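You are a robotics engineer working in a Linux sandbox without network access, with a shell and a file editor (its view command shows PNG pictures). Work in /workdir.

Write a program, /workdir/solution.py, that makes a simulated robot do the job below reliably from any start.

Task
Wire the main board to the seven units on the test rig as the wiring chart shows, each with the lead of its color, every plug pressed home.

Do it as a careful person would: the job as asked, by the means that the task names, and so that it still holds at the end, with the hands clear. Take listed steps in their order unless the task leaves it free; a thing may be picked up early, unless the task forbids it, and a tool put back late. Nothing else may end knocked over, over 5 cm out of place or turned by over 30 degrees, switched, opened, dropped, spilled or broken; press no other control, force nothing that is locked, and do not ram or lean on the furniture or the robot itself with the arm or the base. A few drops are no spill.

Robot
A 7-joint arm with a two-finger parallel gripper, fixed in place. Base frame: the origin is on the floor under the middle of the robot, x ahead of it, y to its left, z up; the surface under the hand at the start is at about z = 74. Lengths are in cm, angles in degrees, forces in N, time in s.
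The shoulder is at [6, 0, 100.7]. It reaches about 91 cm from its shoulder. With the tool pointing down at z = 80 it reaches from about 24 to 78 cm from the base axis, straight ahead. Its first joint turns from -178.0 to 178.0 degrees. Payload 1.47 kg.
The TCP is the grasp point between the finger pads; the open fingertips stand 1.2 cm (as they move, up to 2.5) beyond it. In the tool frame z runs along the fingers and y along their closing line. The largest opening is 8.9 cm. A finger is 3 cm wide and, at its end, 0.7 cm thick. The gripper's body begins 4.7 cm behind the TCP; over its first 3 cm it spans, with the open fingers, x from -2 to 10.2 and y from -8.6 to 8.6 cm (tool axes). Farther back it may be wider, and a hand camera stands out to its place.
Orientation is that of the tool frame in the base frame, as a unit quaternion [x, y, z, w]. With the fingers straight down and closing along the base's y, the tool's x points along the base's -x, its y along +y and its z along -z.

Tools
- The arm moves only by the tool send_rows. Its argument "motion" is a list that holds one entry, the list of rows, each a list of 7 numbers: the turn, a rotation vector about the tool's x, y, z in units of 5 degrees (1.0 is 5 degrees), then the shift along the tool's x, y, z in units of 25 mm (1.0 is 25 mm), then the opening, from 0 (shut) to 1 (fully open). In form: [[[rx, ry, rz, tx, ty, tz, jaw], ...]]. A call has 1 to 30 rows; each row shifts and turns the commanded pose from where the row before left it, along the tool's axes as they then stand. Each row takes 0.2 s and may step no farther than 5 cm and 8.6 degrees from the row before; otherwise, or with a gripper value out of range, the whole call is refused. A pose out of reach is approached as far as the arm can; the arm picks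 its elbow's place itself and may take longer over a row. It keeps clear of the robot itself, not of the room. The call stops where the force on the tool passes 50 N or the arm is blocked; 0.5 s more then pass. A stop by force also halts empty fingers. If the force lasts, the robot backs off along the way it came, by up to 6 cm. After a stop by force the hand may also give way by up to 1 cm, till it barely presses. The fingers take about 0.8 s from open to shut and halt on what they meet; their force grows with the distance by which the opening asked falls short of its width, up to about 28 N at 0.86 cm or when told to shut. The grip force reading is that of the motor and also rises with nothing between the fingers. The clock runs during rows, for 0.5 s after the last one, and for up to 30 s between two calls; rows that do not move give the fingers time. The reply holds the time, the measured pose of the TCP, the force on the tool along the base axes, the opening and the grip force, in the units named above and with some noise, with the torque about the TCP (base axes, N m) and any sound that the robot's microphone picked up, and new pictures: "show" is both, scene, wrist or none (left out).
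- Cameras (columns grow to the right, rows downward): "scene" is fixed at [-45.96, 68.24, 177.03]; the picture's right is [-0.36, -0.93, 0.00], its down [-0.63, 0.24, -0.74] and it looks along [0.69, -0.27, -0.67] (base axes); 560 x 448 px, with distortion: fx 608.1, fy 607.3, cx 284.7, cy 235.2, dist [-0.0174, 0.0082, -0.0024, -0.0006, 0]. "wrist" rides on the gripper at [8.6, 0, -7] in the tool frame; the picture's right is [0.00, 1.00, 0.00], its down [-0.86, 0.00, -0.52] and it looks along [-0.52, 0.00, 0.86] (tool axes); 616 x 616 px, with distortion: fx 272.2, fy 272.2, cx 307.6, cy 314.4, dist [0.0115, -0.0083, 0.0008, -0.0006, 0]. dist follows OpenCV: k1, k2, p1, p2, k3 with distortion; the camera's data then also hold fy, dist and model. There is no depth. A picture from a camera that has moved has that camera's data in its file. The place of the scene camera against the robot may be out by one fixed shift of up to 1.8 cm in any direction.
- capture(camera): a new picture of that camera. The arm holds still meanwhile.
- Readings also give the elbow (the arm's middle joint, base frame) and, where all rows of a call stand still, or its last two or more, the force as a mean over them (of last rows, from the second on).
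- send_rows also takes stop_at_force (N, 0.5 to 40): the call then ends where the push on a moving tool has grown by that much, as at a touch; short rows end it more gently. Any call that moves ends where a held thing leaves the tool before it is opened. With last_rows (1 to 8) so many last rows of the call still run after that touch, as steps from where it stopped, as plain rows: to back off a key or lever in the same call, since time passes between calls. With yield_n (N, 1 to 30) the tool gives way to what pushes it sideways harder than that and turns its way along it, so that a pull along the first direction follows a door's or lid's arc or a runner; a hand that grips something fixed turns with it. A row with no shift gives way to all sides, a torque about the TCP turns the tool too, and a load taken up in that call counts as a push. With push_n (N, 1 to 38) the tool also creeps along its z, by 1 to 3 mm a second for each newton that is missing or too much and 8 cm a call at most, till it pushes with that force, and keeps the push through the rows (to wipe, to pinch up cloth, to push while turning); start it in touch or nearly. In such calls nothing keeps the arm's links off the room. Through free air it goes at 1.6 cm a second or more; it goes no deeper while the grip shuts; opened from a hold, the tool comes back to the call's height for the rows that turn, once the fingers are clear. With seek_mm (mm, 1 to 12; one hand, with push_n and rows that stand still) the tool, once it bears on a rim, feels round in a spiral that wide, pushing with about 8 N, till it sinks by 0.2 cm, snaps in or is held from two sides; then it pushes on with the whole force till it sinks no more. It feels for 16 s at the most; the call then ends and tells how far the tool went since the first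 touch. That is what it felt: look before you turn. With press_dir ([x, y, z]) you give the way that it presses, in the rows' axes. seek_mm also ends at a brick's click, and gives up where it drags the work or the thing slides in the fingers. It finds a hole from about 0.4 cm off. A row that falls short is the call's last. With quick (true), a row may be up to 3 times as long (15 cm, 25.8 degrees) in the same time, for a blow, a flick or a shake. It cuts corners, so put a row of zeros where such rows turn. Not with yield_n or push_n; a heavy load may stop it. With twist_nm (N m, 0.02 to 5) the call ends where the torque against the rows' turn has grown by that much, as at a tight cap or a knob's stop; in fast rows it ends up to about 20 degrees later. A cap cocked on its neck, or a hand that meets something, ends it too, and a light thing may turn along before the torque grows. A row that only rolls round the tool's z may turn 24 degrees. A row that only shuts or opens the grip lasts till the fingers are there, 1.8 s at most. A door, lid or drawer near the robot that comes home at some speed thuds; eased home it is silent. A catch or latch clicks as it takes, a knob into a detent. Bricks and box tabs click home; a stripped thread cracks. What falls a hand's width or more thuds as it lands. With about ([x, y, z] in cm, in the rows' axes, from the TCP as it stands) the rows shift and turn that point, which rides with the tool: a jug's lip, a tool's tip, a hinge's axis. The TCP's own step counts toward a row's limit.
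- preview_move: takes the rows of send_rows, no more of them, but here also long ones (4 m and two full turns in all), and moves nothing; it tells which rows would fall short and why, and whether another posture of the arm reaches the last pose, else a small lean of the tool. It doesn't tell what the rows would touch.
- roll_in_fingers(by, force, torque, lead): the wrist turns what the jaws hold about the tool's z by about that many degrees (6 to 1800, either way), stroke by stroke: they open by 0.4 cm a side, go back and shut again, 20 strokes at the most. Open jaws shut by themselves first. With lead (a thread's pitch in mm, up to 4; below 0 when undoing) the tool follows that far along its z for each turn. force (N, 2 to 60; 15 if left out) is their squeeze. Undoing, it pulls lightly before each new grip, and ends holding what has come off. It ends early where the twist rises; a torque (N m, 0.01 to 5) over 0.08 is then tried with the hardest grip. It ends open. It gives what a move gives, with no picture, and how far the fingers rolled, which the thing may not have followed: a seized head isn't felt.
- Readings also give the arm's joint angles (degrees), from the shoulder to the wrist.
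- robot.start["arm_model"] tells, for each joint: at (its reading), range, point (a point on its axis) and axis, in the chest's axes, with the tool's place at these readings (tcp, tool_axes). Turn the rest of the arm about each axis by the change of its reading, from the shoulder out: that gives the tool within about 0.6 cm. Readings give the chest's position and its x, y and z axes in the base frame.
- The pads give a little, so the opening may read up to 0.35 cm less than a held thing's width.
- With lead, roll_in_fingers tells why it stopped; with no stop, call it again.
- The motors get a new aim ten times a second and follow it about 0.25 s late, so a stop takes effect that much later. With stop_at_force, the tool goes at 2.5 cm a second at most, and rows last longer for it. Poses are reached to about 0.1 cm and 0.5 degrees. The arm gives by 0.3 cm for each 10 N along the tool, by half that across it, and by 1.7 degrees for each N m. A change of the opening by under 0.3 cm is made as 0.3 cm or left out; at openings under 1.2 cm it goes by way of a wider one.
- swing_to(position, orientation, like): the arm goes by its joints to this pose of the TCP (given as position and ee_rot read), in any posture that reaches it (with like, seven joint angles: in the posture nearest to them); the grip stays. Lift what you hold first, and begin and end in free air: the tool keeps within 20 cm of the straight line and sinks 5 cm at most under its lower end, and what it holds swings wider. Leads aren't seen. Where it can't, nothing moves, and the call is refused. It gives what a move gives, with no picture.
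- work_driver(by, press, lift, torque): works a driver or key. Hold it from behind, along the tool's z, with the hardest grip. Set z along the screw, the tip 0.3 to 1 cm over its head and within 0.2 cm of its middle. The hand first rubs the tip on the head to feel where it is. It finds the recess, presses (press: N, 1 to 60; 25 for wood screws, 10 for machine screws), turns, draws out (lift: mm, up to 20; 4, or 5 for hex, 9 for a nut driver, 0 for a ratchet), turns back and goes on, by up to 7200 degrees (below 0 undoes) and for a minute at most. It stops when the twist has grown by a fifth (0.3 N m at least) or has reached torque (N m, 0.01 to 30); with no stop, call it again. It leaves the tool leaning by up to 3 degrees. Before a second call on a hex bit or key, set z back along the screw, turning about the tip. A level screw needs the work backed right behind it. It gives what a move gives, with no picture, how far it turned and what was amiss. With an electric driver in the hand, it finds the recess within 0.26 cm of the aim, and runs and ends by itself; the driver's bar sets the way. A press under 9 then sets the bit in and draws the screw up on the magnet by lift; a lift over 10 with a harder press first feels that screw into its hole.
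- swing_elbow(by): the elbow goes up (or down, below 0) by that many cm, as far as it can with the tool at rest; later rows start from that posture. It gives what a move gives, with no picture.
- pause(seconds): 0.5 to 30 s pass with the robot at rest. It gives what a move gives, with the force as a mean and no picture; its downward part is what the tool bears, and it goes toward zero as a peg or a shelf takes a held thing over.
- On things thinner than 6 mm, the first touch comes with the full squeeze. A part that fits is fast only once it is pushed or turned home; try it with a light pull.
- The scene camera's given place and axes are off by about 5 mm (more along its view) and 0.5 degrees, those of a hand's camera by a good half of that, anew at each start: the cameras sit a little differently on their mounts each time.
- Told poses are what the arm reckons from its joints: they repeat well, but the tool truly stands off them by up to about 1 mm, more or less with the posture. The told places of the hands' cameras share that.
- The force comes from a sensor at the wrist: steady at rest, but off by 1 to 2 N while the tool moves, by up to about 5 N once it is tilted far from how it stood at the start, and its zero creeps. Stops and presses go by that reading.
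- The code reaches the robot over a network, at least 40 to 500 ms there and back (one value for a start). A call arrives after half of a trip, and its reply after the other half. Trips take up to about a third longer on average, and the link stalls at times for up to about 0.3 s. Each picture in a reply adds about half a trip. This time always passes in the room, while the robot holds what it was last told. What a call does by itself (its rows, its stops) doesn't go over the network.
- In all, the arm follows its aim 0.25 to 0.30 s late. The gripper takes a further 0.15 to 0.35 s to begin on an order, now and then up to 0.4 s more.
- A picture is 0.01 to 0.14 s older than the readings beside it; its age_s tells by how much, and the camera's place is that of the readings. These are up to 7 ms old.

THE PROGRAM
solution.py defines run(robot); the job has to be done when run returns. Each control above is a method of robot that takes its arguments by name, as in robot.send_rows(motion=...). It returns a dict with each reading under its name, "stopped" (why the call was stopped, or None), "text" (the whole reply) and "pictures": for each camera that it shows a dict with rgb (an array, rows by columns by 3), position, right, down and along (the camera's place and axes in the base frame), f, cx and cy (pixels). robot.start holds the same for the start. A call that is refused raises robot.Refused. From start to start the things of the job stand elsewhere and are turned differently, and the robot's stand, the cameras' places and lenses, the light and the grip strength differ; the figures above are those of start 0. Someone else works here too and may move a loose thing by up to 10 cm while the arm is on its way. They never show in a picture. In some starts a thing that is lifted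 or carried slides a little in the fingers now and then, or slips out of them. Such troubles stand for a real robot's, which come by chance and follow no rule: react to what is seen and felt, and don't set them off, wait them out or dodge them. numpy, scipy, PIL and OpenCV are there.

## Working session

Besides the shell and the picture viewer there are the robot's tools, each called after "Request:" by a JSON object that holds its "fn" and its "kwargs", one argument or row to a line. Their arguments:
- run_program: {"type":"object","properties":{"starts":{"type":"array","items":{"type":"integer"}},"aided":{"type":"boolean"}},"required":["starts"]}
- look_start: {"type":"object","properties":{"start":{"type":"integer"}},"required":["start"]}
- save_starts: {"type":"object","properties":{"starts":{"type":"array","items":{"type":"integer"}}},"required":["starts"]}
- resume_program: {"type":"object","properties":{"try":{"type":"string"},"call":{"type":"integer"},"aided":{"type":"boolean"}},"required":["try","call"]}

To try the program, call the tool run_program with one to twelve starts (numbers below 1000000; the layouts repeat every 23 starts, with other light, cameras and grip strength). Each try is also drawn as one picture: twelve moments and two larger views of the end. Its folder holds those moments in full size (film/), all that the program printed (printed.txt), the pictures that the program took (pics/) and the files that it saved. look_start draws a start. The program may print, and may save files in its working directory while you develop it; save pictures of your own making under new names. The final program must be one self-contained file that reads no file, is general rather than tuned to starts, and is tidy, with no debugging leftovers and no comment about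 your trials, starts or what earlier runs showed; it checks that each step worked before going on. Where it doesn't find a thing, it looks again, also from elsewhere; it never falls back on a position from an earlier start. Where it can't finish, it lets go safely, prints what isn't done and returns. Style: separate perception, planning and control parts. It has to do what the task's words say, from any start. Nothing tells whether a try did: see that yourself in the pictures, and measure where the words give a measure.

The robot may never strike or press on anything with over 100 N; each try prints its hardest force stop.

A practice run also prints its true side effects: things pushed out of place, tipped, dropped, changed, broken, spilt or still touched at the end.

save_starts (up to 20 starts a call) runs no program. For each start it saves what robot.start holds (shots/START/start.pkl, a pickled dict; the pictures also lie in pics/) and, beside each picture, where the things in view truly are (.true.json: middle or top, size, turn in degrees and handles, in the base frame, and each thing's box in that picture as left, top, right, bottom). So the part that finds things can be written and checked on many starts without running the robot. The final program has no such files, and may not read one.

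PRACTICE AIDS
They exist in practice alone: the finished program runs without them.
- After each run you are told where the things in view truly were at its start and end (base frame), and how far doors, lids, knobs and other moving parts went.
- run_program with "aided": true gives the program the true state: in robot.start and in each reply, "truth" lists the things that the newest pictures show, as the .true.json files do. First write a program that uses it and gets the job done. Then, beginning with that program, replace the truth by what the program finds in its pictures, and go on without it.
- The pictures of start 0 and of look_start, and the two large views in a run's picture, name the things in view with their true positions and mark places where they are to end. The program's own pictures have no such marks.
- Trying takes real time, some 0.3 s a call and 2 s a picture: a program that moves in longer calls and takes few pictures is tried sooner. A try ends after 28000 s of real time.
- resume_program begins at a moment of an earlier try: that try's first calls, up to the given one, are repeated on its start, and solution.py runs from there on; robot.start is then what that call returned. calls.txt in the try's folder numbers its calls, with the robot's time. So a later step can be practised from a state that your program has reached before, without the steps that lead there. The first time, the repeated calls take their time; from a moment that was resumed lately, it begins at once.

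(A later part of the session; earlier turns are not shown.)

```bash
cd /workdir; cat src/d_arm.py
```

```text
# ---------------------------------------------------------------- control: the arm


class Setback(Exception):
    """A step did not go as planned; the caller looks again and retries."""


class Arm:
    """Sends moves to the robot and keeps its latest readings."""

    FULL_OPENING = 8.9
    # Pushes in N: a pin that has not begun to sink has missed; a plug is home; no push is harder.
    TRIAL_PUSH, HOME_PUSH, HARDEST_PUSH = 16.0, 20.0, 30.0
    # The turns in degrees by which a plug that sticks is rocked about its pin, one after the other.
    ROCKING = (-4, -4, -4, -4, 8, 6, 5, 5, -8)

    def __init__(self, robot, room):
        self.robot = robot
        self.planner = Planner(Kinematics(robot.start), room)
        self.opening = robot.start["width"]
        self.sounds = ""
        self.note(robot.start)

    def note(self, reply):
        self.pose = Pose(np.array(reply["position"], float), Rotation.from_quat(reply["ee_rot"]).as_matrix())
        self.q = np.array(reply["joint angles"], float)
        self.width = reply["width"]
        self.sounds += str(reply.get("heard") or "")
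        return reply

    def motion(self, steps):
        """The rows for steps that are each given in the tool's frame."""
        jaw = float(np.clip(self.opening / self.FULL_OPENING, 0, 1))
        return [[[*(np.degrees(rotvec(step.R)) / 5).tolist(), *(step.p / 2.5).tolist(), jaw] for step in steps]]

    def steps(self, poses):
        return [first.inverse() @ second for first, second in zip([self.pose] + poses, poses)]

    def send(self, steps, **options):
        """Runs one call; returns its reply. Only a touch that was asked for may end it early."""
        reply = self.note(self.robot.send_rows(motion=self.motion(steps), **options))
        if reply["stopped"] and not options:
            raise Setback(f"the arm was stopped: {reply['stopped']}")
        return reply

    def move(self, waypoints, step=4.5):
        """Goes through the waypoints in straight lines."""
        poses = subdivide(self.pose, waypoints, step, 8.0)
        for first in range(0, len(poses), 30):
            part = poses[first:first + 30]
            reply = self.send(self.steps(part))
            if apart(self.pose, part[-1]) > (0.3 if "out of reach" in reply["text"] else 2.5):
                raise Setback("the arm fell short of its aim")

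    def feel(self, goal, step, force):
        """Goes a short way, slowly, till the tool touches something; tells whether it did."""
        return bool(self.send(self.steps(subdivide(self.pose, [goal], step, 8.0)[:30]), stop_at_force=force)["stopped"])

    def can_follow(self, waypoints, reserve=0.0):
        """Whether the arm gets along the waypoints as it stands, by the planner's and by the robot's own reckoning."""
        return (self.planner.follow(self.q[None], self.pose, waypoints)[0] >= reserve
                and "would fall short" not in self.robot.preview_move(motion=self.motion(self.steps(waypoints[:30])))["text"])

    def nudge(self, shift, rock=0.0):
        """Shifts the commanded pose, which differs from the true one under load, and turns it about the tool's y.

        Returns the force felt then."""
        reply = self.send([Pose(self.pose.R.T @ shift, turn([0, 1, 0], rock))] + [STILL] * 3)
        return np.array(reply.get("mean force", reply["ft_force"]), float)

    def jaws(self, opening):
        self.opening = opening
        self.send([STILL] * 2)

    def picture(self, camera="wrist"):
        reply = self.robot.capture(camera=camera)
        self.sounds += str(reply.get("heard") or "")
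        return reply["pictures"][camera]

    def press(self, tip, aim, toward, started=False):
        """Pushes a held plug's pin (`tip`, in the tool frame) down toward `aim`, step by step, and eases off again.

        Sideways forces are given way to, except along `toward` until the pin is in, since the plug could buckle in
        the fingers that way. A plug that sticks is rocked, and a pin that misses its socket is not pushed hard.
        With `started`, the pin is known to be in. Returns how far it sank after the first touch."""
        start, commanded, force = self.pose.p, np.zeros(3), np.zeros(3)
        rest, heard, touch, sunk, rocks = self.nudge(np.zeros(3)), len(self.sounds), None, 0.0, list(self.ROCKING)
        while commanded[2] > -4 and self.pose.out(tip)[2] > aim[2] - 0.8:
            home = started or "snap" in self.sounds[heard:]
            if force[2] >= (self.HOME_PUSH if home else self.HARDEST_PUSH if sunk > 0.07 else self.TRIAL_PUSH):
                break
            rock = rocks.pop(0) if rocks and force[2] > self.HOME_PUSH else 0.0
            step = 0.02 * force * [1, 1, 0] - (self.pose.R @ (turn([0, 1, 0], rock) @ tip - tip) if rock else 0.25 * UP)
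            if sunk < 0.3 and not home:
                step -= toward * (toward @ (0.02 * force + 0.8 * (self.pose.out(tip) - aim)))
            commanded += step
            force = self.nudge(step, rock) - rest
            if touch is None and force[2] > 2.5:
                touch = self.pose.out(tip)[2]
            sunk = 0.0 if touch is None else touch - self.pose.out(tip)[2]
        self.nudge(self.pose.p - start - commanded)
        return sunk

    def holds_fast(self):
        """Whether the held plug stands a light pull."""
        rest, height, pulled, force = self.nudge(np.zeros(3)), self.pose.p[2], 0.0, 0.0
        while force < 3.5 and pulled < 0.6:
            pulled += 0.12
            force = (rest - self.nudge(0.12 * UP))[2]
        fast = force >= 3.5 and self.pose.p[2] < height + 0.15
        self.nudge(-pulled * UP)
        return fast

    def rise(self):
        if raised(self.pose).p[2] > self.pose.p[2] + 1:
            self.move([raised(self.pose)])

    def swing(self, posture):
        position, R = self.planner.kinematics.forward(posture[None])[:2]
        reply = self.note(self.robot.swing_to(position=position[0].tolist(), like=posture.tolist(),
                                              orientation=Rotation.from_matrix(R[0]).as_quat().tolist()))
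        if reply["stopped"]:
            raise Setback(f"the arm was stopped: {reply['stopped']}")

    def reach(self, way, reserve=0.5):
        """Brings the tool to a way's first pose, in a posture that suits the rest; tells whether there is one."""
        turning, onward = angle_between(way[0].R, self.pose.R), way[1:] + [raised(way[-1])]
        near = np.linalg.norm(way[0].p - self.pose.p) < 16 and turning < 70
        lead_in = [way[0]] if near else [raised(self.pose), raised(way[0]), way[0]]
        if turning < 110 and self.can_follow(lead_in + onward, 2.0):
            self.move(lead_in)
            return True
        for posture in self.planner.starts(self.q, [raised(way[0]), way[0]] + onward, reserve)[:4]:
            self.rise()
            try:
                stops = self.planner.swings(self.q, posture)
                for stop in stops:
                    self.swing(stop)
            except self.robot.Refused:
                continue
            if stops and self.can_follow([way[0]] + onward):
                self.move([way[0]])
                return True
        return False

    def reach_any(self, ways):
        """Goes to the start of the first of these ways that is clear and that the arm can follow, and returns it."""
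        for way in ways:
            if min(room.hand_gap(pose, 3.0) for pose in way for room in (self.planner.room, self.planner.arches)) > 2:
                if self.reach(way):
                    return way
        raise Setback("the arm finds no pose from which to look")
```

```bash
cd /workdir; cat src/e_job.py
```

```text
# ---------------------------------------------------------------- control: the job

# Places on the bench, in the rig's frame, over which loose leads are looked for.
SIDES, STRIP = ((-36, 6), (36, 6)), (0, -10)
SEARCH_SPOTS = SIDES + (STRIP, (-48, -8), (48, -8), (-44, 24), (44, 24))
# How far the tool leans from square to a plug that is only carried, in order of preference.
CARRYING_LEANS = (20, 0, 40, 60)
# How high the fingers stay over the bench: as low as they can, or clear of a cord beside the plug.
LOW, OVER_CORDS = 0.17, 0.55
# A seated plug that stands higher than this is pressed again.
PROUD = 0.15
MOST_STEPS = 16

Sighting = namedtuple("Sighting", "pose crowded")


class Record:
    """What is known of one lead."""

    def __init__(self):
        self.plugs = []         # sightings of its free plugs
        self.buried = 0.0       # how much of its cord lies under others
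        self.tries = 0          # steps since one of its plugs last went in or came out
        self.steps = 0          # steps in all


class Bench:
    """Looks at the bench and keeps what is known of it."""

    def __init__(self, arm, room):
        self.arm, self.room = arm, room
        self.rig, self.mount, self.leads = None, None, []
        self.seated = {}        # socket: the pose of the plug in it
        self.records = {colour: Record() for colour in (*HUES, "white")}

    def look(self):
        return View(self.arm.picture(), self.mount, self.rig)

    def view(self, target, distance, side=90, tilt=-10, rolls=(0,)):
        """A picture of a place in the rig's frame, from about the direction asked for."""
        facing = heading(self.rig.R[:, 0]) + side
        self.arm.reach_any([gaze(self.rig.out(target), distance + back, facing + aside, tilt + lean, above=15, roll=roll)]
                           for back in (0, 5) for aside in (0, 25, -25) for lean in (0, -12, 12) for roll in rolls)
        return self.look()

    def find_rig(self, views):
        """Finds the rig and the chart roughly, in these views or else in new ones."""
        for bearing in (0, 40, -40, None):
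            self.rig, score = max([(locate_board(view)) for view in views] + [(None, 0)], key=lambda item: item[1])
            if score > 0.3:
                break
            if bearing is None:
                raise Setback("the main board was not found")
            self.arm.reach_any([[gaze(above(45 * level(bearing), 0), 48, bearing, -10)]])
            views = [View(self.arm.picture(camera)) for camera in ("wrist", "scene")]
        furnish(self.room, self.rig)
        chart, score = max((locate_chart(view, self.rig) for view in views), key=lambda item: item[1])
        if score > 0.65:
            put_chart(self.room, chart, 3.0)
        else:
            self.room.put("chart", self.rig.at([0, 14, 0]).turned([1, 0, 0], 60), [-32, 0, -12], [32, 34, 0])

    def survey(self, views, aside):
        """Measures the rig and the camera's mount, and reads the chart; `aside` shifts the viewpoints."""
        self.find_rig(views)
        top = self.view([aside, 3, 3.7], 24, tilt=-12 + aside)
        self.rig, score = align_row(top, self.rig)
        if score < 0.4:
            raise Setback("the board's sockets were not found")
        front = self.view([aside, 22, 13], 36 - abs(aside) / 2, tilt=-35)
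        sides = [self.view([0, 3, 3.7], 22, side + 3 * aside, 25) for side in (0, -90)]
        self.rig, self.mount, slots, agreeing = calibrate([top] + sides, self.rig)
        if agreeing < 3:
            raise Setback("the views of the sockets disagree")
        furnish(self.room, self.rig)
        front.camera = front.told @ self.mount
        chart, score = locate_chart(front, self.rig)
        wiring, sureness = read_chart(front, chart, top, self.rig)
        if score < 0.55 or sureness < 0.2:
            raise Setback("the chart could not be read")
        put_chart(self.room, chart, 0.3)
        self.leads = [Lead(colour, FLAT_BODY if slots[board] + slots[COUNT + place] > 0 else ROUND_BODY, board, COUNT + place)
                      for board, (colour, place) in enumerate(wiring)]

    def in_the_open(self, place, view):
        """Whether a place is on the bench, off the rig, and not hidden from this view."""
        along, away, _ = self.rig.into(place)
        sight = place + np.linspace(0, 1, 40)[:, None] * (view.camera.p - place)
        return abs(along) < 64 and -26 < away < 42 and self.room.box_gap(sight).min() > 0

    def ends(self, lead):
        """The sockets in which the lead's plugs are seated."""
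        return [socket for socket in (lead.board, lead.unit) if socket in self.seated]

    def loose(self, but=None):
        return [lead for lead in self.leads if not self.ends(lead) and lead is not but]

    def scan(self, spot):
        """Updates what is known of the loose leads round a place on the bench."""
        view = self.view([*spot, 0], 39, tilt=-18)
        for lead in self.loose():
            record, others = self.records[lead.colour], self.loose(but=lead)
            seen = lying_plugs(view, lead, self.in_the_open)
            elsewhere = [plug for plug in record.plugs if np.linalg.norm(self.rig.into(plug.pose.p)[:2] - spot) > 22
                         and all(np.linalg.norm(plug.pose.p - pose.p) > 11 for pose in seen)]
            record.plugs = ([Sighting(pose, crowded(view, pose, others)) for pose in seen] + elsewhere)[:2]
            if len(seen) == 2:
                record.buried = buried_length(view, lead, seen, others)

    def search(self, lead):
        """Looks for a loose lead anew: where it was last seen, in front of the rig, then all over the bench."""
        record = self.records[lead.colour]
        last = [self.rig.into(plug.pose.p)[:2] for plug in record.plugs]
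        spots = sorted(SEARCH_SPOTS, key=lambda spot: np.linalg.norm(np.mean(last, axis=0) - spot) if last else spot != STRIP)
        record.plugs, record.buried = [], 0.0
        for count, spot in enumerate(dict.fromkeys([spots[0], STRIP] + spots)):
            with contextlib.suppress(Setback):
                self.scan(spot)
            if len(record.plugs) >= (1 if count else 2):
                return
        raise Setback(f"the {lead.colour} lead was not found")

    def inspect(self, lead, place, side, allowed):
        """The exact pose of the lead's plug nearest to a place, from two close views; None if there is none."""
        for _ in range(3):
            way = self.arm.reach_any(stereo_ways(place, side))
            views = [self.look()]
            self.arm.move(way[1:])
            views.append(self.look())
            found = standing_plugs(views, lead, allowed)
            if not found:
                side += 50
                continue
            plug = min(found, key=lambda pose: np.linalg.norm(pose.p - place))
            if np.linalg.norm(plug.p - place) < 8:
                return plug
            place = plug.p
        return None

    def loose_plug(self, lead, seen):
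        """The exact pose of a loose lead's plug that was seen from afar; it may have been moved since."""
        side = heading(seen.R[:, 2]) + 30 * (self.records[lead.colour].tries % 3)
        plug = self.inspect(lead, seen.p, side,
                            lambda point, view: np.linalg.norm(point - seen.p) < 12 and self.in_the_open(point, view))
        if plug is None:
            raise Setback(f"the {lead.colour} plug is not where it was")
        return plug

    def free_plug(self, lead):
        """The exact pose of a half-connected lead's free plug, in front of the rig or on it; None if it isn't found."""
        record, anchor = self.records[lead.colour], self.seated[self.ends(lead)[0]]
        along = self.rig.into(anchor.p)[0]
        outward = np.sign(anchor.R[:, 0] @ self.rig.R[:, 0] + 0.3 * np.sign(along + 1))
        spots = [(along - 14 * outward, -13, 1), (along + 12 * outward, -13, 1), (along - 9, 3, 3), (along + 9, 3, 3)]
        for place in [plug.pose.p for plug in record.plugs[:1]] + list(self.rig.out(spots)):
            with contextlib.suppress(Setback):
                plug = self.inspect(lead, place, heading(place - anchor.p) + 40 * (record.tries % 3),
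                                    lambda point, view: 2.5 < np.linalg.norm(point - anchor.p) < 32)
                if plug is not None:
                    record.plugs = [Sighting(plug, False)]
                    return plug
        record.plugs = []
        return None

    def clutter(self, lead):
        """The room with the other leads' loose plugs in it."""
        room = Room(self.room.boxes)
        for other in self.loose(but=lead):
            for index, plug in enumerate(self.records[other.colour].plugs):
                put_plug(room, (other.colour, index), other, plug.pose)
        return room

    def tail(self, lead, plug):
        """Where a loose lead's other plug is."""
        others = [other.pose.p for other in self.records[lead.colour].plugs if np.linalg.norm(other.pose.p - plug.p) > 11]
        return others[0] if others else plug.out([0, 0, -28])

    def enter(self, lead, socket, plug):
        self.seated[socket] = plug
        put_plug(self.room, socket, lead, plug)
        if len(self.ends(lead)) == 2:
            put_arch(self.arm.planner.arches, self.rig, lead)
        self.records[lead.colour].plugs, self.records[lead.colour].tries = [], 0

    def strike(self, lead, socket):
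        del self.seated[socket], self.room.boxes[socket]
        self.records[lead.colour].plugs, self.records[lead.colour].tries = [], 0

    def check(self):
        """Looks at the seated plugs. Those that have come out are struck off; those that stand proud are returned."""
        views = []
        for along, distance, tilt in ((-11, 24, -56), (0, 24, -56), (11, 24, -56), (8, 30, -12), (-8, 30, -12)):
            with contextlib.suppress(Setback):
                views.append(self.view([along, 2.5, 5], distance, tilt=tilt, rolls=(0, 180, 90, -90)))
        if len(views) < 2:
            raise Setback("the plugs could not be checked")
        mouths = [(index, slot) for view in views for index, _, slot in spot_mouths(view, self.rig, 0.2)]
        proud = []
        for lead in self.leads:
            for socket in self.ends(lead):
                pose, quality = fit_seated(views, lead, self.seated[socket])
                bare = mouths.count((socket, lead.body is FLAT_BODY))
                if quality < 0.1 + 0.2 * bare and (bare or lead.colour != "white"):
                    self.strike(lead, socket)
                elif pose.p[2] > self.seated[socket].p[2] + PROUD:
                    proud.append((lead, socket))
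        return proud


class Hand:
    """Takes, carries, plugs in and lets go of one plug at a time."""

    def __init__(self, arm, bench):
        self.arm, self.bench = arm, bench
        self.grip = None        # while a plug is in the fingers
        self.trail = []         # the tool's poses since it took the plug off the bench

    def plans(self, lead, plug, leans, floor, ways_for):
        """Grips on a plug, each with a whole tool path that the arm can follow, the safest first."""
        candidates = grips(lead, plug, leans, self.bench.clutter(lead), floor)[:10]
        for reserve, grip in itertools.product((1.5, 0.4), candidates):
            tool = grip.plug @ grip.hold
            if not len(self.arm.planner.starts(self.arm.q, [tool.moved(8 * UP), tool], reserve)):
                continue
            for way in itertools.islice(ways_for(grip), 5):
                path = [tool.moved(8 * UP), tool] + tool_path(grip, way)
                if len(self.arm.planner.starts(self.arm.q, [raised(tool)] + path, reserve)):
                    yield grip, path, reserve

    def take(self, lead, plug, leans, floor, ways_for):
        """Takes a free plug in a grip and posture that suit one of the ways; tells whether there are any."""
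        for grip, path, reserve in itertools.islice(self.plans(lead, plug, leans, floor, ways_for), 4):
            self.arm.opening = grip.opening
            if self.arm.reach(path, reserve):
                self.grasp(lead, grip)
                return True
        return False

    def grasp(self, lead, grip):
        """Closes in on a free plug, following it if it has shifted, and shuts the fingers on it."""
        def followed():
            seen = follow_plug(self.bench.look(), lead, grip.plug, grip.width)
            if seen is None:
                raise Setback(f"the {lead.colour} plug is not where it was")
            return grip._replace(plug=seen)

        self.arm.move([(grip.plug @ grip.hold).moved(2.4 * UP)], step=2.0)
        grip = followed()
        if self.arm.feel(grip.plug @ grip.hold, 0.5, 8):
            raise Setback(f"something is in the way of the {lead.colour} plug")
        grip = followed()
        offset = (grip.plug @ grip.hold).inverse() @ self.arm.pose
        if np.linalg.norm(offset.p) > 0.2 or angle_between(offset.R, np.eye(3)) > 6:
            self.arm.move([grip.plug @ grip.hold])
        self.shut(lead, grip, 0.17)
        self.trail = [self.arm.pose]

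    def take_seated(self, lead, socket, ways_for):
        """Takes hold of a plug in its socket, in a grip and posture that suit one of the ways."""
        for grip in seated_grips(self.bench.rig, lead, socket, self.bench.room):
            tool, self.arm.opening = grip.plug @ grip.hold, grip.opening
            if any(self.arm.reach([tool.at([0, 0, -6]), tool] + tool_path(grip, way)) for way in ways_for(grip)):
                if self.arm.feel(tool, 0.5, 8):
                    self.arm.move(withdrawal(self.arm.pose), step=3.0)
                    continue
                return self.shut(lead, grip, 0.7)
        raise Setback(f"the arm finds no grip on the seated {lead.colour} plug")

    def shut(self, lead, grip, tolerance):
        self.arm.jaws(0)
        if not -0.17 < self.arm.width - grip.width < tolerance:
            raise Setback(f"the fingers did not close squarely on the {lead.colour} plug")
        self.grip = squared(grip, self.arm.pose)

    def carry(self, ways):
        """Takes the held plug along a way that the arm can follow, to just over its end, and returns that end."""
        ways = list(ways)
        for reserve, way in itertools.product((0.0, -1.5), ways):
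            path = tool_path(self.grip, way)
            if self.arm.can_follow(path, reserve):
                poses = subdivide(self.arm.pose, path[:len(way) - 1], 3.0, 8.0)
                try:
                    self.arm.move(poses)
                finally:
                    if self.trail:
                        self.trail += poses[:np.argmin([apart(pose, self.arm.pose) for pose in poses]) + 1]
                if not self.holding():
                    raise Setback("the plug slipped from the fingers")
                return way[-1]
        raise Setback("the arm finds no way on with the plug")

    def holding(self):
        return self.grip is not None and self.arm.width > self.grip.width - 0.25

    def insert(self, seat):
        """Tries the held plug's pin on the socket till it sinks in and is fast; tells whether it snapped home."""
        tool, tip = pressing_pose(seat, self.grip), self.grip.hold.into(PIN_TIP)
        self.arm.move([tool.moved(UP * (PIN_LENGTH + 1.0))], step=2.5)
        self.arm.feel(tool.moved(UP * 0.3), 0.16, 3)
        clear = UP * (self.arm.pose.p[2] - tool.p[2] + 0.3)
        for offset in pecks():
            aim = tool.moved(seat.R[:, :2] @ offset)
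            self.arm.move([self.arm.pose.moved(UP * (aim.p + clear - self.arm.pose.p)), aim.moved(clear)])
            heard = len(self.arm.sounds)
            sunk = self.arm.press(tip, aim.out(tip), seat.R[:, 0])
            if "snap" in self.arm.sounds[heard:]:
                return True
            if sunk > 0.4 and self.arm.holds_fast():
                return False
            if sunk > 0.3 or not self.holding():
                break
        raise Setback("the plug did not go into its socket")

    def press_again(self, lead, socket):
        """Takes a plug that is in its socket and pushes it home."""
        self.take_seated(lead, socket, lambda grip: [[grip.plug]])
        self.arm.press(self.grip.hold.into(PIN_TIP), self.grip.plug.out(PIN_TIP), self.grip.plug.R[:, 0], started=True)
        self.let_go()

    def let_go(self):
        """Opens the fingers and draws them back along their length."""
        self.arm.jaws(self.arm.width + 0.8)
        self.grip, self.trail = None, []
        self.arm.move(withdrawal(self.arm.pose), step=3.0)

    def set_down(self, tool):
        """Lowers the held plug onto the bench, lets go and lifts the hand."""
        self.arm.feel(tool, 0.5, 4)
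        self.arm.jaws(self.arm.width + 1.6)
        self.grip, self.trail = None, []
        self.arm.move([self.arm.pose.moved(3 * UP), raised(self.arm.pose.moved(3 * UP))], step=3.0)

    def recover(self):
        """After a setback: a held plug goes back where it came from, and the hand goes up."""
        with contextlib.suppress(Setback):
            if self.holding() and self.trail:
                if len(self.trail) > 1:
                    self.arm.move([self.arm.pose.moved(2 * UP)], step=1.0)
                    self.arm.move(self.trail[:0:-1])
                return self.set_down(self.trail[0])
        with contextlib.suppress(Setback):
            if self.arm.opening < 0.1:
                self.arm.jaws(max(self.arm.width + 1.0, 2.4))
            self.grip, self.trail = None, []
            if self.arm.pose.p[2] < BENCH_Z + 10:
                self.arm.move([self.arm.pose.at([0, 0, -1.5]).moved(2 * UP)], step=1.5)
            self.arm.rise()


class Job:
    """Surveys the rig and connects the leads one by one."""

    def __init__(self, robot):
        self.start_views = [View(picture) for picture in robot.start["pictures"].values()]
        self.room = Room()
        self.arm = Arm(robot, self.room)
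        self.bench = Bench(self.arm, self.room)
        self.hand = Hand(self.arm, self.bench)

    def plug_in(self, lead, socket, ways_for):
        seat = self.hand.carry(ways_for(self.hand.grip))
        home = self.hand.insert(seat)
        self.bench.enter(lead, socket, seat)
        self.hand.let_go()
        if not home:
            self.hand.press_again(lead, socket)

    def lay_down(self, lead, ways_for):
        """Lays the held plug down in front of the rig, from where it is easy to take."""
        end = self.hand.carry(ways_for(self.hand.grip))
        self.hand.set_down(end @ self.hand.grip.hold)
        self.bench.records[lead.colour].plugs = [Sighting(end, False)]

    def connect_board(self, lead):
        """Plugs a loose lead into the board, or lays it out first where neither plug can go there directly."""
        bench, record = self.bench, self.bench.records[lead.colour]
        if record.tries or not record.plugs:
            bench.search(lead)

        def lifted(grip):
            return hoist(bench.rig, grip.plug, bench.tail(lead, grip.plug))

        def to_board(grip):
            return ways_to_board(bench.rig, lead, grip, lifted(grip), self.room, record.tries < 3)

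        def to_bench(grip):
            return ways_to_bench(bench.rig, lead, grip, lifted(grip))

        plugs = sorted(record.plugs, key=lambda plug: (plug.crowded, (-1) ** (record.tries // 2) * -plug.pose.R[:, 2] @ plug.pose.p))
        options = [(plug, plugging_leans(plug.pose), LOW, to_board) for plug in plugs
                   if record.tries % 3 < 2 and not (plug.crowded and record.tries % 3 == 0)]
        options += [(plug, CARRYING_LEANS, OVER_CORDS if plug.crowded else LOW, to_bench) for plug in plugs]
        for plug, leans, floor, ways_for in options:
            if any(self.hand.plans(lead, plug.pose, leans, floor, ways_for)):
                if self.hand.take(lead, bench.loose_plug(lead, plug.pose), leans, floor, ways_for):
                    return self.plug_in(lead, lead.board, to_board) if ways_for is to_board else self.lay_down(lead, to_bench)
        raise Setback(f"no plug of the {lead.colour} lead can be taken")

    def connect_other_end(self, lead, anchor):
        """Takes a half-connected lead's free plug to its socket, or else to a better place, or else starts over."""
        bench, tries = self.bench, self.bench.records[lead.colour].tries
        socket = lead.board + lead.unit - anchor

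        def across(grip):
            return ways_across(bench.rig, lead, grip, anchor, socket, self.room, tries < 3)

        def aside(grip):
            return ways_aside(bench.rig, lead, grip, anchor)

        plug = bench.free_plug(lead) if tries % 8 < 7 else None
        if plug is not None:
            if tries % 3 < 2 and self.hand.take(lead, plug, plugging_leans(plug), LOW, across):
                return self.plug_in(lead, socket, across)
            if self.hand.take(lead, plug, CARRYING_LEANS, OVER_CORDS if tries else LOW, aside):
                return self.lay_down(lead, aside)
        self.start_over(lead, anchor)

    def start_over(self, lead, socket):
        """Pulls a half-connected lead out again and lays it out in front of the rig."""
        def to_bench(grip):
            return ways_to_bench(self.bench.rig, lead, grip, hoist(self.bench.rig, grip.plug, grip.plug.p))

        self.hand.take_seated(lead, socket, to_bench)
        self.bench.strike(lead, socket)
        self.lay_down(lead, to_bench)

    def next_lead(self):
        """A half-connected lead first, then one that lies in the way; the row is filled from its middle outward."""
        bench = self.bench
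        filled = {socket for socket in bench.seated if socket < COUNT}

        def order(lead):
            record = bench.records[lead.colour]
            astray = any(abs(bench.rig.into(plug.pose.p)[0]) < 19 for plug in record.plugs)
            gap = bool(filled) and not filled & {lead.board - 1, lead.board + 1}
            hindered = record.buried > 0.25 or all(plug.crowded for plug in record.plugs)
            return not bench.ends(lead), record.tries // 4, not astray, gap, abs(lead.board - COUNT // 2) + 1.2 * hindered

        return min((lead for lead in self.unfinished() if bench.records[lead.colour].steps < MOST_STEPS),
                   key=order, default=None)

    def unfinished(self):
        return [lead for lead in self.bench.leads if len(self.bench.ends(lead)) < 2]

    @contextlib.contextmanager
    def attempt(self, subject):
        """Runs a step; after a setback the hand lets go safely."""
        try:
            yield
        except Setback as setback:
            print(f"{subject}: {setback}")
            self.hand.recover()

    def connect_all(self):
        bench, stale = self.bench, set(SIDES)
        while (lead := self.next_lead()) is not None:
            record, ends, heard = bench.records[lead.colour], bench.ends(lead), len(self.arm.sounds)
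            if stale and not ends:
                with self.attempt("bench"):
                    bench.scan(stale.pop())
                continue
            places = [bench.rig.into(plug.pose.p)[0] for plug in record.plugs] if not ends else []
            stale |= {side for side in SIDES if any(abs(along - side[0]) < 18 for along in places)}
            with self.attempt(f"{lead.colour} lead"):
                self.connect_other_end(lead, ends[0]) if ends else self.connect_board(lead)
            record.steps += 1
            record.tries += ends == bench.ends(lead)
            if "pop" in self.arm.sounds[heard:]:
                with self.attempt("check"):
                    bench.check()

    def finish(self):
        """Connects all leads, then checks and mends till every plug is home; returns the plugs that are not."""
        proud = []
        for _ in range(4):
            for lead, socket in sorted(proud, key=lambda item: -item[1]):
                with self.attempt(f"{lead.colour} plug"):
                    self.hand.press_again(lead, socket)
            self.connect_all()
            with self.attempt("check"):
                proud = self.bench.check()
                if not proud and self.next_lead() is None:
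                    break
        return proud

    def work(self):
        for aside in (0, 5, -5, 9):
            with self.attempt("rig"):
                self.bench.survey(self.start_views if aside in (0, 5) else [], aside)
                break
        else:
            return print("Not done: no lead is connected.")
        for lead, socket in self.finish():
            print(f"Not sure: a {lead.colour} plug may not be quite home.")
        for lead in self.unfinished():
            print(f"Not done: the {lead.colour} lead from J{lead.board + 1}.")


def run(robot):
    Job(robot).work()
```

```bash
cd /workdir; cat src/b1_view.py src/b2_rig.py src/b4_plug.py
```

```text
# ---------------------------------------------------------------- perception: pictures

# Range of hue in degrees and least saturation of each lead's plastic; white is told apart otherwise.
HUES = {"red": (-14, 9, 0.5), "orange": (11, 33, 0.5), "yellow": (40, 64, 0.48), "green": (108, 141, 0.48),
        "blue": (217, 243, 0.52), "purple": (251, 295, 0.42)}


class View:
    """A picture with the camera that took it."""

    def __init__(self, picture, mount=None, rig=None):
        self.rgb, self.rig = picture["rgb"], rig
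        self.matrix = np.array([[picture["f"], 0, picture["cx"]],
                                [0, picture.get("fy", picture["f"]), picture["cy"]], [0, 0, 1]])
        self.dist = np.array(picture.get("dist", np.zeros(5)), float)
        told = np.column_stack([picture["right"], picture["down"], picture["along"]])
        self.told = Pose(np.array(picture["position"], float), from_rotvec(rotvec(told)))
        self.camera = self.told if mount is None else self.told @ mount
        self.hsv = cv2.cvtColor(cv2.GaussianBlur(self.rgb.astype(np.float32) / 255, (0, 0), 0.6), cv2.COLOR_RGB2HSV)
        self.kept = {}

    def layers(self, colour):
        """An image of four layers: likeness to a lead's colour, darkness, not hidden by the hand, not before the rig."""
        if colour not in self.kept:
            clear, plain = np.ones((2, *self.rgb.shape[:2]), np.float32)
            clear[520:] = 0
            if self.rig is not None:
                rows, cols = np.indices(plain.shape)[:, ::2, ::2]
                place = self.rig.into(self.on_level(np.column_stack([cols.ravel(), rows.ravel()]), BENCH_Z + 0.4))
                plain = cv2.resize(np.float32((abs(place[:, 0]) > 23) | (abs(place[:, 1] - 3.5) > 11)).reshape(rows.shape),
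                                   plain.shape[::-1])
            self.kept[colour] = np.dstack([likeness(self, colour) * clear, darkness(self), clear, plain]).astype(np.float32)
        return self.kept[colour]

    def project(self, points, camera=None):
        """Pixels of points in the base frame; far outside the picture for what is behind the camera."""
        local = (camera or self.camera).into(points)
        depth = np.maximum(local[..., 2], 1e-3)
        x, y = local[..., 0] / depth, local[..., 1] / depth
        k1, k2, p1, p2, k3 = self.dist
        r2 = np.minimum(x * x + y * y, 3.0)
        gain = 1 + r2 * (k1 + r2 * (k2 + r2 * k3))
        bent = np.stack([x * gain + 2 * p1 * x * y + p2 * (r2 + 2 * x * x),
                         y * gain + p1 * (r2 + 2 * y * y) + 2 * p2 * x * y], axis=-1)
        return np.clip(bent * np.diag(self.matrix)[:2] + self.matrix[:2, 2], -9999, 9999)

    def rays(self, pixels):
        flat = cv2.undistortPoints(np.asarray(pixels, float).reshape(-1, 1, 2), self.matrix, self.dist)[:, 0]
        return unit(np.column_stack([flat, np.ones(len(flat))]) @ self.camera.R.T)

    def on_level(self, pixels, z):
        """Where the pixels' rays meet the level plane at height z."""
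        rays = self.rays(pixels)
        return self.camera.p + rays * (z - self.camera.p[2]) / np.minimum(rays[:, 2:], -1e-3)

    def scale(self, points):
        """Pixels per cm at these points."""
        return self.matrix[0, 0] / np.maximum(self.camera.into(points)[..., 2], 1.0)

    def sample(self, image, points):
        """The image's values at a 2-D array of points; 0 outside the picture."""
        pixels = self.project(points).astype(np.float32)
        return cv2.remap(image, pixels[..., 0], pixels[..., 1], cv2.INTER_LINEAR)


def grid(frame, xs, ys):
    """Points in the frame's x-y plane; rows follow ys and columns follow xs."""
    x, y = np.meshgrid(xs, ys)
    return frame.out(np.stack([x, y, np.zeros_like(x)], axis=-1))


def hue_mask(hsv, low, high, saturation):
    return ((hsv[..., 0] - low) % 360 <= high - low) & (hsv[..., 1] >= saturation) & (hsv[..., 2] > 0.06)


def disc(radius):
    return cv2.getStructuringElement(cv2.MORPH_ELLIPSE, (2 * radius + 1, 2 * radius + 1))


def locate_board(view):
    """The rig's rough frame from the green main board in one picture, and how well the board shows."""
    pitch = 0.5
    xs, ys = np.arange(0, 100, pitch), np.arange(-80, 80, pitch)
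    green = hue_mask(view.hsv, 115, 180, 0.35).astype(np.float32)
    flat = view.sample(green, grid(Pose(UP * (BENCH_Z + 1.8), np.eye(3)), xs, ys))
    offsets = grid(Pose(np.zeros(3), np.eye(3)), *[np.arange(-19, 19.1, pitch)] * 2)
    found = []
    for angle in range(0, 180, 3):
        beyond = np.maximum(abs(offsets @ level(angle)) - 14, abs(offsets @ level(angle + 90)) - 4.5)
        inside, ring = beyond < 0, (beyond > 0.5) & (beyond < 3.5)
        scores = cv2.filter2D(flat, -1, inside / inside.sum() - 2 * ring / ring.sum(), borderType=cv2.BORDER_CONSTANT)
        _, score, _, (col, row) = cv2.minMaxLoc(scores)
        middle = np.array([xs[col], ys[row], BENCH_Z])
        facing = angle if level(angle + 90) @ middle > 0 else angle + 180
        found.append((Pose(middle + 1.8 * level(facing + 90), turn(UP, facing)), score))
    return max(found, key=lambda item: item[1])


# ---------------------------------------------------------------- perception: the rig

# The rig's frame: origin on the bench under J4, x along the row toward J7, y toward the units.
# The board's sockets come first, from J1 on; then the units' sockets, in the same direction.
COUNT = 7
SOCKETS = np.array([[3.6 * (i - 3), 0.0, 3.8] for i in range(COUNT)] +
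                   [[6.4 * (i - 3), 6.8, 3.4] for i in range(COUNT)])
PATCH_PITCH = 0.05


def grey(view):
    return view.rgb.astype(np.float32).mean(axis=2)


def peak(scores):
    """The column and row of the highest score, to a fraction of a pixel, and that score."""
    _, best, _, (col, row) = cv2.minMaxLoc(scores)
    place = np.array([col, row], float)
    if 0 < col < scores.shape[1] - 1 and 0 < row < scores.shape[0] - 1:
        for axis, (a, b) in enumerate((scores[row, [col - 1, col + 1]], scores[[row - 1, row + 1], col])):
            place[axis] += 0.5 * (a - b) / min(a - 2 * best + b, -1e-9)
    return place, best


def align_row(view, rig):
    """The rig's frame, refined by the row of white sockets, and how well they match."""
    pitch, reach = 0.1, 4.0
    xs, ys = np.arange(-13.2, 13.25, pitch), np.arange(-1.8, 1.85, pitch)
    x, y = np.meshgrid((xs + 1.8) % 3.6 - 1.8, ys)
    pattern = (np.maximum(abs(x), abs(y)) < 1.25) & (np.hypot(x, y) > 0.4) & (abs(xs) < 12.2)
    whiteness = view.rgb.min(axis=2).astype(np.float32)
    found = []
    for angle in np.arange(-7.0, 7.1, 1.0):
        frame = rig @ Pose(UP * SOCKETS[0, 2], turn(UP, angle))
        flat = view.sample(whiteness, grid(frame, np.arange(xs[0] - reach, xs[-1] + reach, pitch),
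                                           np.arange(ys[0] - reach, ys[-1] + reach, pitch)))
        place, score = peak(cv2.matchTemplate(flat, pattern.astype(np.float32), cv2.TM_CCOEFF_NORMED))
        found.append((Pose(frame.out(np.r_[place * pitch - reach, -SOCKETS[0, 2]]), frame.R), score))
    return max(found, key=lambda item: item[1])


def mouth_pattern(on_board, slot):
    """What a socket's mouth looks like: dark in white on the board, a bright rim in black at a unit."""
    x, y = np.meshgrid(*[np.arange(-0.95, 0.96, PATCH_PITCH)] * 2)
    beyond = np.maximum(abs(x) - 0.33, abs(y) - 0.72) if slot else np.hypot(x, y) - 0.34
    pattern = beyond > 0 if on_board else np.where(beyond > 0.06, 0.35, np.where(beyond > -0.03, 1.0, 0.0))
    return cv2.GaussianBlur(pattern.astype(np.float32), (0, 0), 1.2)


def spot_mouths(view, rig, reach):
    """For each socket mouth seen near its expected place: its number, its pixel and whether it is a slot."""
    image, spots = grey(view), []
    steps = np.arange(-0.95 - reach, 0.96 + reach, PATCH_PITCH)
    for index, place in enumerate(SOCKETS):
        frame = rig @ Pose(place, np.eye(3))
        if view.scale(frame.p) < 9:
            continue
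        patch = view.sample(image, grid(frame, steps, steps))
        matches = [peak(cv2.matchTemplate(patch, mouth_pattern(index < COUNT, slot), cv2.TM_CCOEFF_NORMED))
                   for slot in (False, True)]
        slot = bool(matches[1][1] > matches[0][1])
        shift, score = matches[slot]
        if score > (0.8 if index < COUNT else 0.55):
            spots.append((index, view.project(frame.out(np.r_[shift * PATCH_PITCH - reach, 0])), slot))
    return spots


def calibrate(views, rig):
    """The rig's frame and the hand camera's mounting error from views in different wrist poses.

    Also returns each socket's balance of votes for being a slot, and how many views agree with the result."""
    def unpack(x):
        return rig @ Pose(x[:3], turn(UP, x[3])), Pose(x[4:7], from_rotvec(np.radians(x[7:10])))

    def misses(x):
        frame, mount = unpack(x)
        return [view.project(frame.out(SOCKETS[index]), view.told @ mount) - pixel for view, index, pixel, _ in spots]

    def residuals(x):
        return np.r_[np.ravel(misses(x)), x[4:7] / 0.3, x[7:10] / 0.3]

    x = np.zeros(10)
    for reach in (0.9, 0.5):
        frame, mount = unpack(x)
        for view in views:
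            view.camera = view.told @ mount
        spots = [(view, *spot) for view in views for spot in spot_mouths(view, frame, reach)]
        x = least_squares(residuals, x, loss="soft_l1", f_scale=0.7).x
    frame, mount = unpack(x)
    good = [spot for spot, miss in zip(spots, misses(x)) if np.linalg.norm(miss) < 2.5]
    slots = [sum(1 if slot else -1 for _, index, _, slot in good if index == i) for i in range(len(SOCKETS))]
    for view in views:
        view.camera = view.told @ mount
    return frame, mount, slots, sum(sum(spot[0] is view for spot in good) >= 5 for view in views)



# ---------------------------------------------------------------- perception: plugs and leads

# A plug's frame: origin in the middle of its body, z toward its pin, y across its wider faces.
ROUND_BODY, FLAT_BODY = np.array([0.7, 0.7, 1.2]), np.array([0.6, 0.9, 1.2])
PIN_LENGTH, BOOT_LENGTH = 0.9, 0.9
# The motions that a fit may use, as shifts along and turns about the plug's own axes.
ANY_WAY, SLIDING = np.eye(6), np.eye(6)[1:4]
IN_SOCKET = np.array([[0, 0, 1, 0, 0, 0], [0, 1.5, 0, 1, 0, 0], [-1.5, 0, 0, 0, 1, 0], [0, 0, 0, 0, 0, 1]])

Lead = namedtuple("Lead", "colour body board unit")


def ramp(values, zero, one):
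    return np.clip((values - zero) / (one - zero), 0, 1)


def likeness(view, colour):
    """How much each pixel looks like a lead's plastic, from 0 to 1."""
    hue, saturation, value = np.moveaxis(view.hsv, 2, 0)
    if colour != "white":
        low, high, least = HUES[colour]
        return (ramp(abs(wrap(hue - (low + high) / 2)) - (high - low) / 2, 3, -3)
                * ramp(saturation, least - 0.1, least + 0.1) * ramp(value, 0.04, 0.08))
    bench = hue_mask(view.hsv, 185, 220, 0.1).astype(np.float32) + 1e-6
    around = cv2.blur(np.dstack([saturation * bench, value * bench, bench]), (61, 61))
    tint, shine = around[..., 0] / around[..., 2], around[..., 1] / around[..., 2]
    bluish = abs(wrap(hue - 205)) < 70
    return (ramp(saturation / np.where(bluish, np.clip(tint, 0.12, 0.4), 0.4), 0.65, 0.35)
            * ramp(value / (shine + 1e-3), 0.3, 0.5)).astype(np.float32)


def darkness(view):
    """How much each pixel looks like a plug's black boot, from 0 to 1."""
    value = view.hsv[..., 2]
    around = cv2.morphologyEx(value, cv2.MORPH_CLOSE, np.ones((31, 31), np.uint8))
    return ramp(value / np.clip(around, 0.1, 0.6), 0.55, 0.2)


def coverage(rgb, alike, pitch):
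    """The share of each pixel that a plug covers, from the mix of its colour with the bench's."""
    inner = cv2.erode(np.uint8(alike > 0.8), disc(round(0.2 / pitch))) > 0
    if inner.sum() < 3:
        return alike
    colours = [np.median(rgb[inner], axis=0), np.median(rgb[alike < 0.2], axis=0)]
    own, bench = np.moveaxis(np.maximum(rgb @ np.linalg.pinv(colours), 0), 2, 0)
    share = np.maximum(own / (own + bench + 0.03), own / np.maximum(cv2.dilate(own, disc(round(0.2 / pitch))), 0.4))
    return ramp(share, 0.25, 0.75) * cv2.dilate(alike, disc(round(0.45 / pitch)))


def ray_gap(origins, rays, half):
    """By how much each ray passes outside a box round the origin; below 0 where it goes through."""
    a, b = [1, 2, 0], [2, 0, 1]
    first, second = rays[a], rays[b]
    gaps = abs(origins[a] * second - origins[b] * first) - half[a, None] * abs(second) - half[b, None] * abs(first)
    return (gaps / np.sqrt(first ** 2 + second ** 2 + 1e-9)).max(axis=0)


class Outline:
    """The pictures round one place, against which a plug's pose is scored and fitted."""

    def __init__(self, views, lead, centre, pitch):
        self.lead, self.pitch = lead, pitch
        steps = np.arange(-2.9, 2.91, pitch)
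        parts = []
        for view in views:
            points = grid(Pose(centre, axes(centre - view.camera.p, view.camera.R[:, 0])), steps, steps)
            blur = 0.5 * pitch * view.scale(centre)
            layers, rgb = (view.sample(cv2.GaussianBlur(image, (0, 0), blur), points)
                           for image in (view.layers(lead.colour), np.float32(view.rgb) / 255))
            if pitch < 0.1 and lead.colour != "white":
                layers[..., 0] += layers[..., 3] * (coverage(rgb, layers[..., 0].copy(), pitch) - layers[..., 0])
            rays = unit(points.reshape(-1, 3) - view.camera.p)
            soft = np.hypot(0.7 * pitch, 0.8 / view.scale(centre))
            parts.append(np.column_stack([layers.reshape(-1, 4), rays, np.tile(np.r_[view.camera.p, soft], (len(rays), 1))]))
        table = np.vstack(parts)
        table = table[table[:, 2] > 0.99].T.astype(np.float32)
        self.colour, self.dark, _, self.plain = table[:4]
        self.rays, self.origins, self.soft = table[4:7], table[7:10], table[10]

    def draw(self, pose):
        """Where a plug in this pose shows its colour, its boot and its pin, and each ray's gap to its body."""
        R, body = pose.R.T.astype(np.float32), self.lead.body
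        origins, rays = R @ (self.origins - pose.p[:, None].astype(np.float32)), R @ self.rays

        def cover(along, half, rounding):
            gap = ray_gap(origins - np.float32([[0], [0], [along]]), rays, np.float32(half) - rounding) - rounding
            return 0.5 - 0.5 * np.tanh(gap / (1.2 * self.soft)), gap

        shell, gap = cover(0, body, 0.25)
        boot = cover(-body[2] - BOOT_LENGTH / 2, [0.33, 0.33, BOOT_LENGTH / 2], 0.25)[0]
        pin = cover(body[2] + PIN_LENGTH / 2, [*np.where(body[:2] > 0.8, 0.6, 0.2), PIN_LENGTH / 2], 0.12)[0]
        cord = cover(-body[2] - BOOT_LENGTH - 0.5, [0.2, 0.2, 0.6], 0.15)[0]
        boot = boot * (1 - np.where(origins[2] > -body[2], shell, cord * (origins[2] < -body[2] - BOOT_LENGTH)))
        pin = pin * (1 - shell * (origins[2] < body[2]))
        return np.maximum(shell * (1 - pin), cord) * (1 - boot), boot, pin, gap

    def misses(self, pose):
        """Colour missing inside the body, colour beyond it before the bare bench, and light on the boot."""
        shell, boot, pin, _ = self.draw(pose)
        excused = np.maximum(1 - self.plain, pin) if self.lead.colour == "white" else 0.7 * (1 - self.plain)
        colour = (shell - self.colour) * np.where(shell < self.colour, 1 - excused, 1)
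        return self.pitch * np.r_[colour, 0.7 * np.maximum(boot - self.dark, 0)]

    def cost(self, pose):
        return float((self.misses(pose) ** 2).sum())

    def fit(self, pose, freedom, rounds, height=None):
        """The best pose near this one; with `height`, its lowest point stays that far over the bench."""
        def nudged(step):
            moved = pose @ Pose(step[:3], from_rotvec(step[3:]))
            return moved if height is None else moved.moved(UP * (height - hover(self.lead, moved)))

        for _ in range(rounds):
            misses = self.misses(nudged(np.zeros(6)))
            slopes = np.array([self.misses(nudged(0.02 * step)) - misses for step in freedom]) / 0.02
            pose = nudged(-np.linalg.solve(slopes @ slopes.T + 0.02 * np.eye(len(freedom)), slopes @ misses) @ freedom)
        return pose

    def quality(self, pose):
        """Near 1 where the colour fills the outline and ends at it, and the boot is dark."""
        shell, boot, _, gap = self.draw(pose)
        inside, ring = (shell > 0.8) & (gap < 0), ((gap > 0.15) & (gap < 0.5)) * (0.1 + self.plain)
        if inside.sum() * self.pitch ** 2 < 1.0:
            return 0.0
        pale = ((boot > 0.6) * (1 - self.dark)).sum() / ((boot > 0.6).sum() + 0.1 / self.pitch ** 2)
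        return float(self.colour[inside].mean() - (self.colour * ring).sum() / (ring.sum() + 1e-3) - 0.3 * pale)


def hover(lead, plug):
    """How high a plug's lowest point is over the bench."""
    slopes = abs(plug.R[2])
    body, tip = slopes @ lead.body, -plug.R[2, 2] * (lead.body[2] + PIN_LENGTH) + 0.15
    return plug.p[2] - max(body, tip) - BENCH_Z


def plug_axes(yaw, pitch=0.0, roll=0.0):
    """A plug that points along a heading, dipped by `pitch`; without roll its x is up."""
    return axes(level(yaw), UP) @ turn([0, 1, 0], -pitch) @ turn(UP, roll)


def fit_lying(view, lead, centre):
    """The pose of a plug that lies flat near a place, and its quality."""
    rough = Outline([view], lead, centre, 0.2)
    guesses = sorted((Pose(centre, plug_axes(yaw)) for yaw in range(0, 360, 20)), key=rough.cost)
    best = min((rough.fit(guess, SLIDING, 5) for guess in guesses[:2]), key=rough.cost)
    fine = Outline([view], lead, best.p, 0.09)
    pose = fine.fit(best, SLIDING, 5)
    return pose, fine.quality(pose)


def fit_standing(views, lead, centre):
    """The pose of a plug in whatever attitude near a place, and its quality."""
    rough = Outline(views, lead, centre, 0.2)
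    guesses = sorted((Pose(centre, plug_axes(*angles))
                      for angles in itertools.product(range(0, 360, 20), (0, 30, 60), (0, 45, 90, 135))), key=rough.cost)
    pose = min((rough.fit(guess, ANY_WAY, 5) for guess in guesses[:10]), key=lambda fit: rough.cost(fit) + max(fit.R[2, 2], 0))
    fine = Outline(views, lead, pose.p, 0.09)
    pose = fine.fit(pose, ANY_WAY, 4)
    height = 0.0 if hover(lead, pose) < 0.35 else None
    pose = min((fine.fit(pose.turned(UP, roll), ANY_WAY, 6, height) for roll in (0, 45, 90, 135)), key=fine.cost)
    if height is not None and abs(pose.R[2, 2]) < 0.1:
        flat = fine.fit(Pose(pose.p, plug_axes(heading(pose.R[:, 2]))), SLIDING, 5, height)
        pose = flat if fine.cost(flat) < fine.cost(pose) + 0.25 * len(views) else pose
    return pose, fine.quality(pose)


def follow_plug(view, lead, plug, width):
    """A known plug's pose after a small shift over the bench; None if it no longer shows there.

    `width` is the size of its body along the pose's y."""
    lead = lead._replace(body=np.array([lead.body[:2].sum() - width / 2, width / 2, lead.body[2]]))
    pose = plug
    for pitch in (0.25, 0.09):
        outline = Outline([view], lead, pose.p, pitch)
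        pose = outline.fit(pose, SLIDING, 5, hover(lead, plug))
    return pose if outline.quality(pose) > 0.45 and np.linalg.norm(pose.p - plug.p) < 1.5 else None


def fit_seated(views, lead, seat):
    """The pose of a plug that should stand in its socket, and its quality."""
    rough, fine = (Outline(views, lead, seat.p, pitch) for pitch in (0.2, 0.1))
    pose = fine.fit(min((rough.fit(seat.turned(UP, roll), IN_SOCKET, 3)
                         for roll in ((0,) if lead.body is FLAT_BODY else (0, 30, 60))), key=rough.cost), IN_SOCKET, 5)
    return pose, fine.quality(pose)


def blobs(view, lead, z):
    """The pixels at which something of the lead's colour and of a plug's size shows, about at height z."""
    mask = view.layers(lead.colour)[..., 0] > 0.5
    depth = cv2.distanceTransform(mask.astype(np.uint8), cv2.DIST_L2, 5)
    peaks = (depth >= cv2.dilate(depth, disc(5))) & (depth > 1.9)
    if not peaks.any():
        return []
    pixels = np.argwhere(peaks)[:, ::-1]
    scales = view.scale(view.on_level(pixels, z))
    radii = depth[peaks] / scales
    found = []
    for index in np.argsort(-radii):
        pixel, scale = pixels[index], scales[index]
        if 0.42 < radii[index] < 1.7 and all(np.linalg.norm(pixel - other) > 1.8 * scale for other in found):
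            near = np.argwhere(depth > 0.6 * radii[index] * scale)[:, ::-1]
            found.append(near[np.linalg.norm(near - pixel, axis=1) < 1.5 * scale].mean(axis=0))
    return found


def crossing(first, first_ray, second, second_ray):
    """The point at which two rays come nearest, and how far apart they are there."""
    depths = np.linalg.lstsq(np.column_stack([first_ray, -second_ray]), second - first, rcond=None)[0]
    a, b = first + depths[0] * first_ray, second + depths[1] * second_ray
    return (a + b) / 2, float(np.linalg.norm(a - b))


def lying_plugs(view, lead, allowed):
    """The lead's plugs that one view shows on the bench, the clearest first."""
    found = []
    for pixel in blobs(view, lead, BENCH_Z + 0.7):
        place = view.on_level([pixel], BENCH_Z + lead.body[0])[0]
        if allowed(place, view):
            found.append(fit_lying(view, lead, place))
    return distinct(found, 0.6)


def standing_plugs(views, lead, allowed):
    """The lead's plugs in whatever attitude, from two views, the clearest first."""
    rays = [[view.rays([pixel])[0] for pixel in blobs(view, lead, BENCH_Z + 1.2)] for view in views]
    found = []
    for first, second in itertools.product(*rays):
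        place, miss = crossing(views[0].camera.p, first, views[1].camera.p, second)
        if miss < 0.8 and -0.3 < place[2] - BENCH_Z < 10 and all(allowed(place, view) for view in views):
            found.append(fit_standing(views, lead, place))
    return distinct(found, 0.55)


def distinct(found, least):
    kept = []
    for pose, quality in sorted(found, key=lambda item: -item[1]):
        if quality > least and all(np.linalg.norm(pose.p - other.p) > 1.5 for other in kept):
            kept.append(pose)
    return kept[:2]


def foreign(view, others, points):
    """How much each of these points looks like one of the other leads."""
    return np.max([view.sample(view.layers(other.colour), points)[..., 0] for other in others] + [0 * points[..., 0]], axis=0)


def crowded(view, plug, others):
    """Whether another lead lies where the fingers would come down beside this plug."""
    floor = Pose(np.r_[plug.p[:2], BENCH_Z + 0.3], axes(UP, plug.R[:, 2]))
    return foreign(view, others, grid(floor, np.arange(-1.8, 0.8, 0.1), np.arange(-2.3, 2.31, 0.1))).mean() > 0.025


def buried_length(view, lead, ends, others):
    """For how many cm other leads lie over the cord between these two plugs."""
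    pitch = 0.15
    first, last = (end.out([0, 0, -2.2]) * [1, 1, 0] + UP * (BENCH_Z + 0.25) for end in ends)
    points = grid(Pose(first, axes(UP, last - first)), np.arange(0, np.linalg.norm(last - first) + pitch, pitch),
                  np.arange(-60, 61) * pitch)
    own = view.sample(view.layers(lead.colour), points)[..., 0]
    rows = np.arange(len(own))
    bends = 0.05 * (rows[:, None] - rows) ** 2.0
    cost, buried = 0.3 * abs(rows - 60.0), np.zeros(len(rows))
    for shown, covered in zip(own.T, np.maximum(foreign(view, others, points) - own, 0).T):
        origin = np.argmin(cost + bends, axis=1)
        cost, buried = cost[origin] + bends[rows, origin] + 1 - shown, buried[origin] + covered * pitch
    return float(buried[np.argmin(cost + 0.3 * abs(rows - 60.0))])
```

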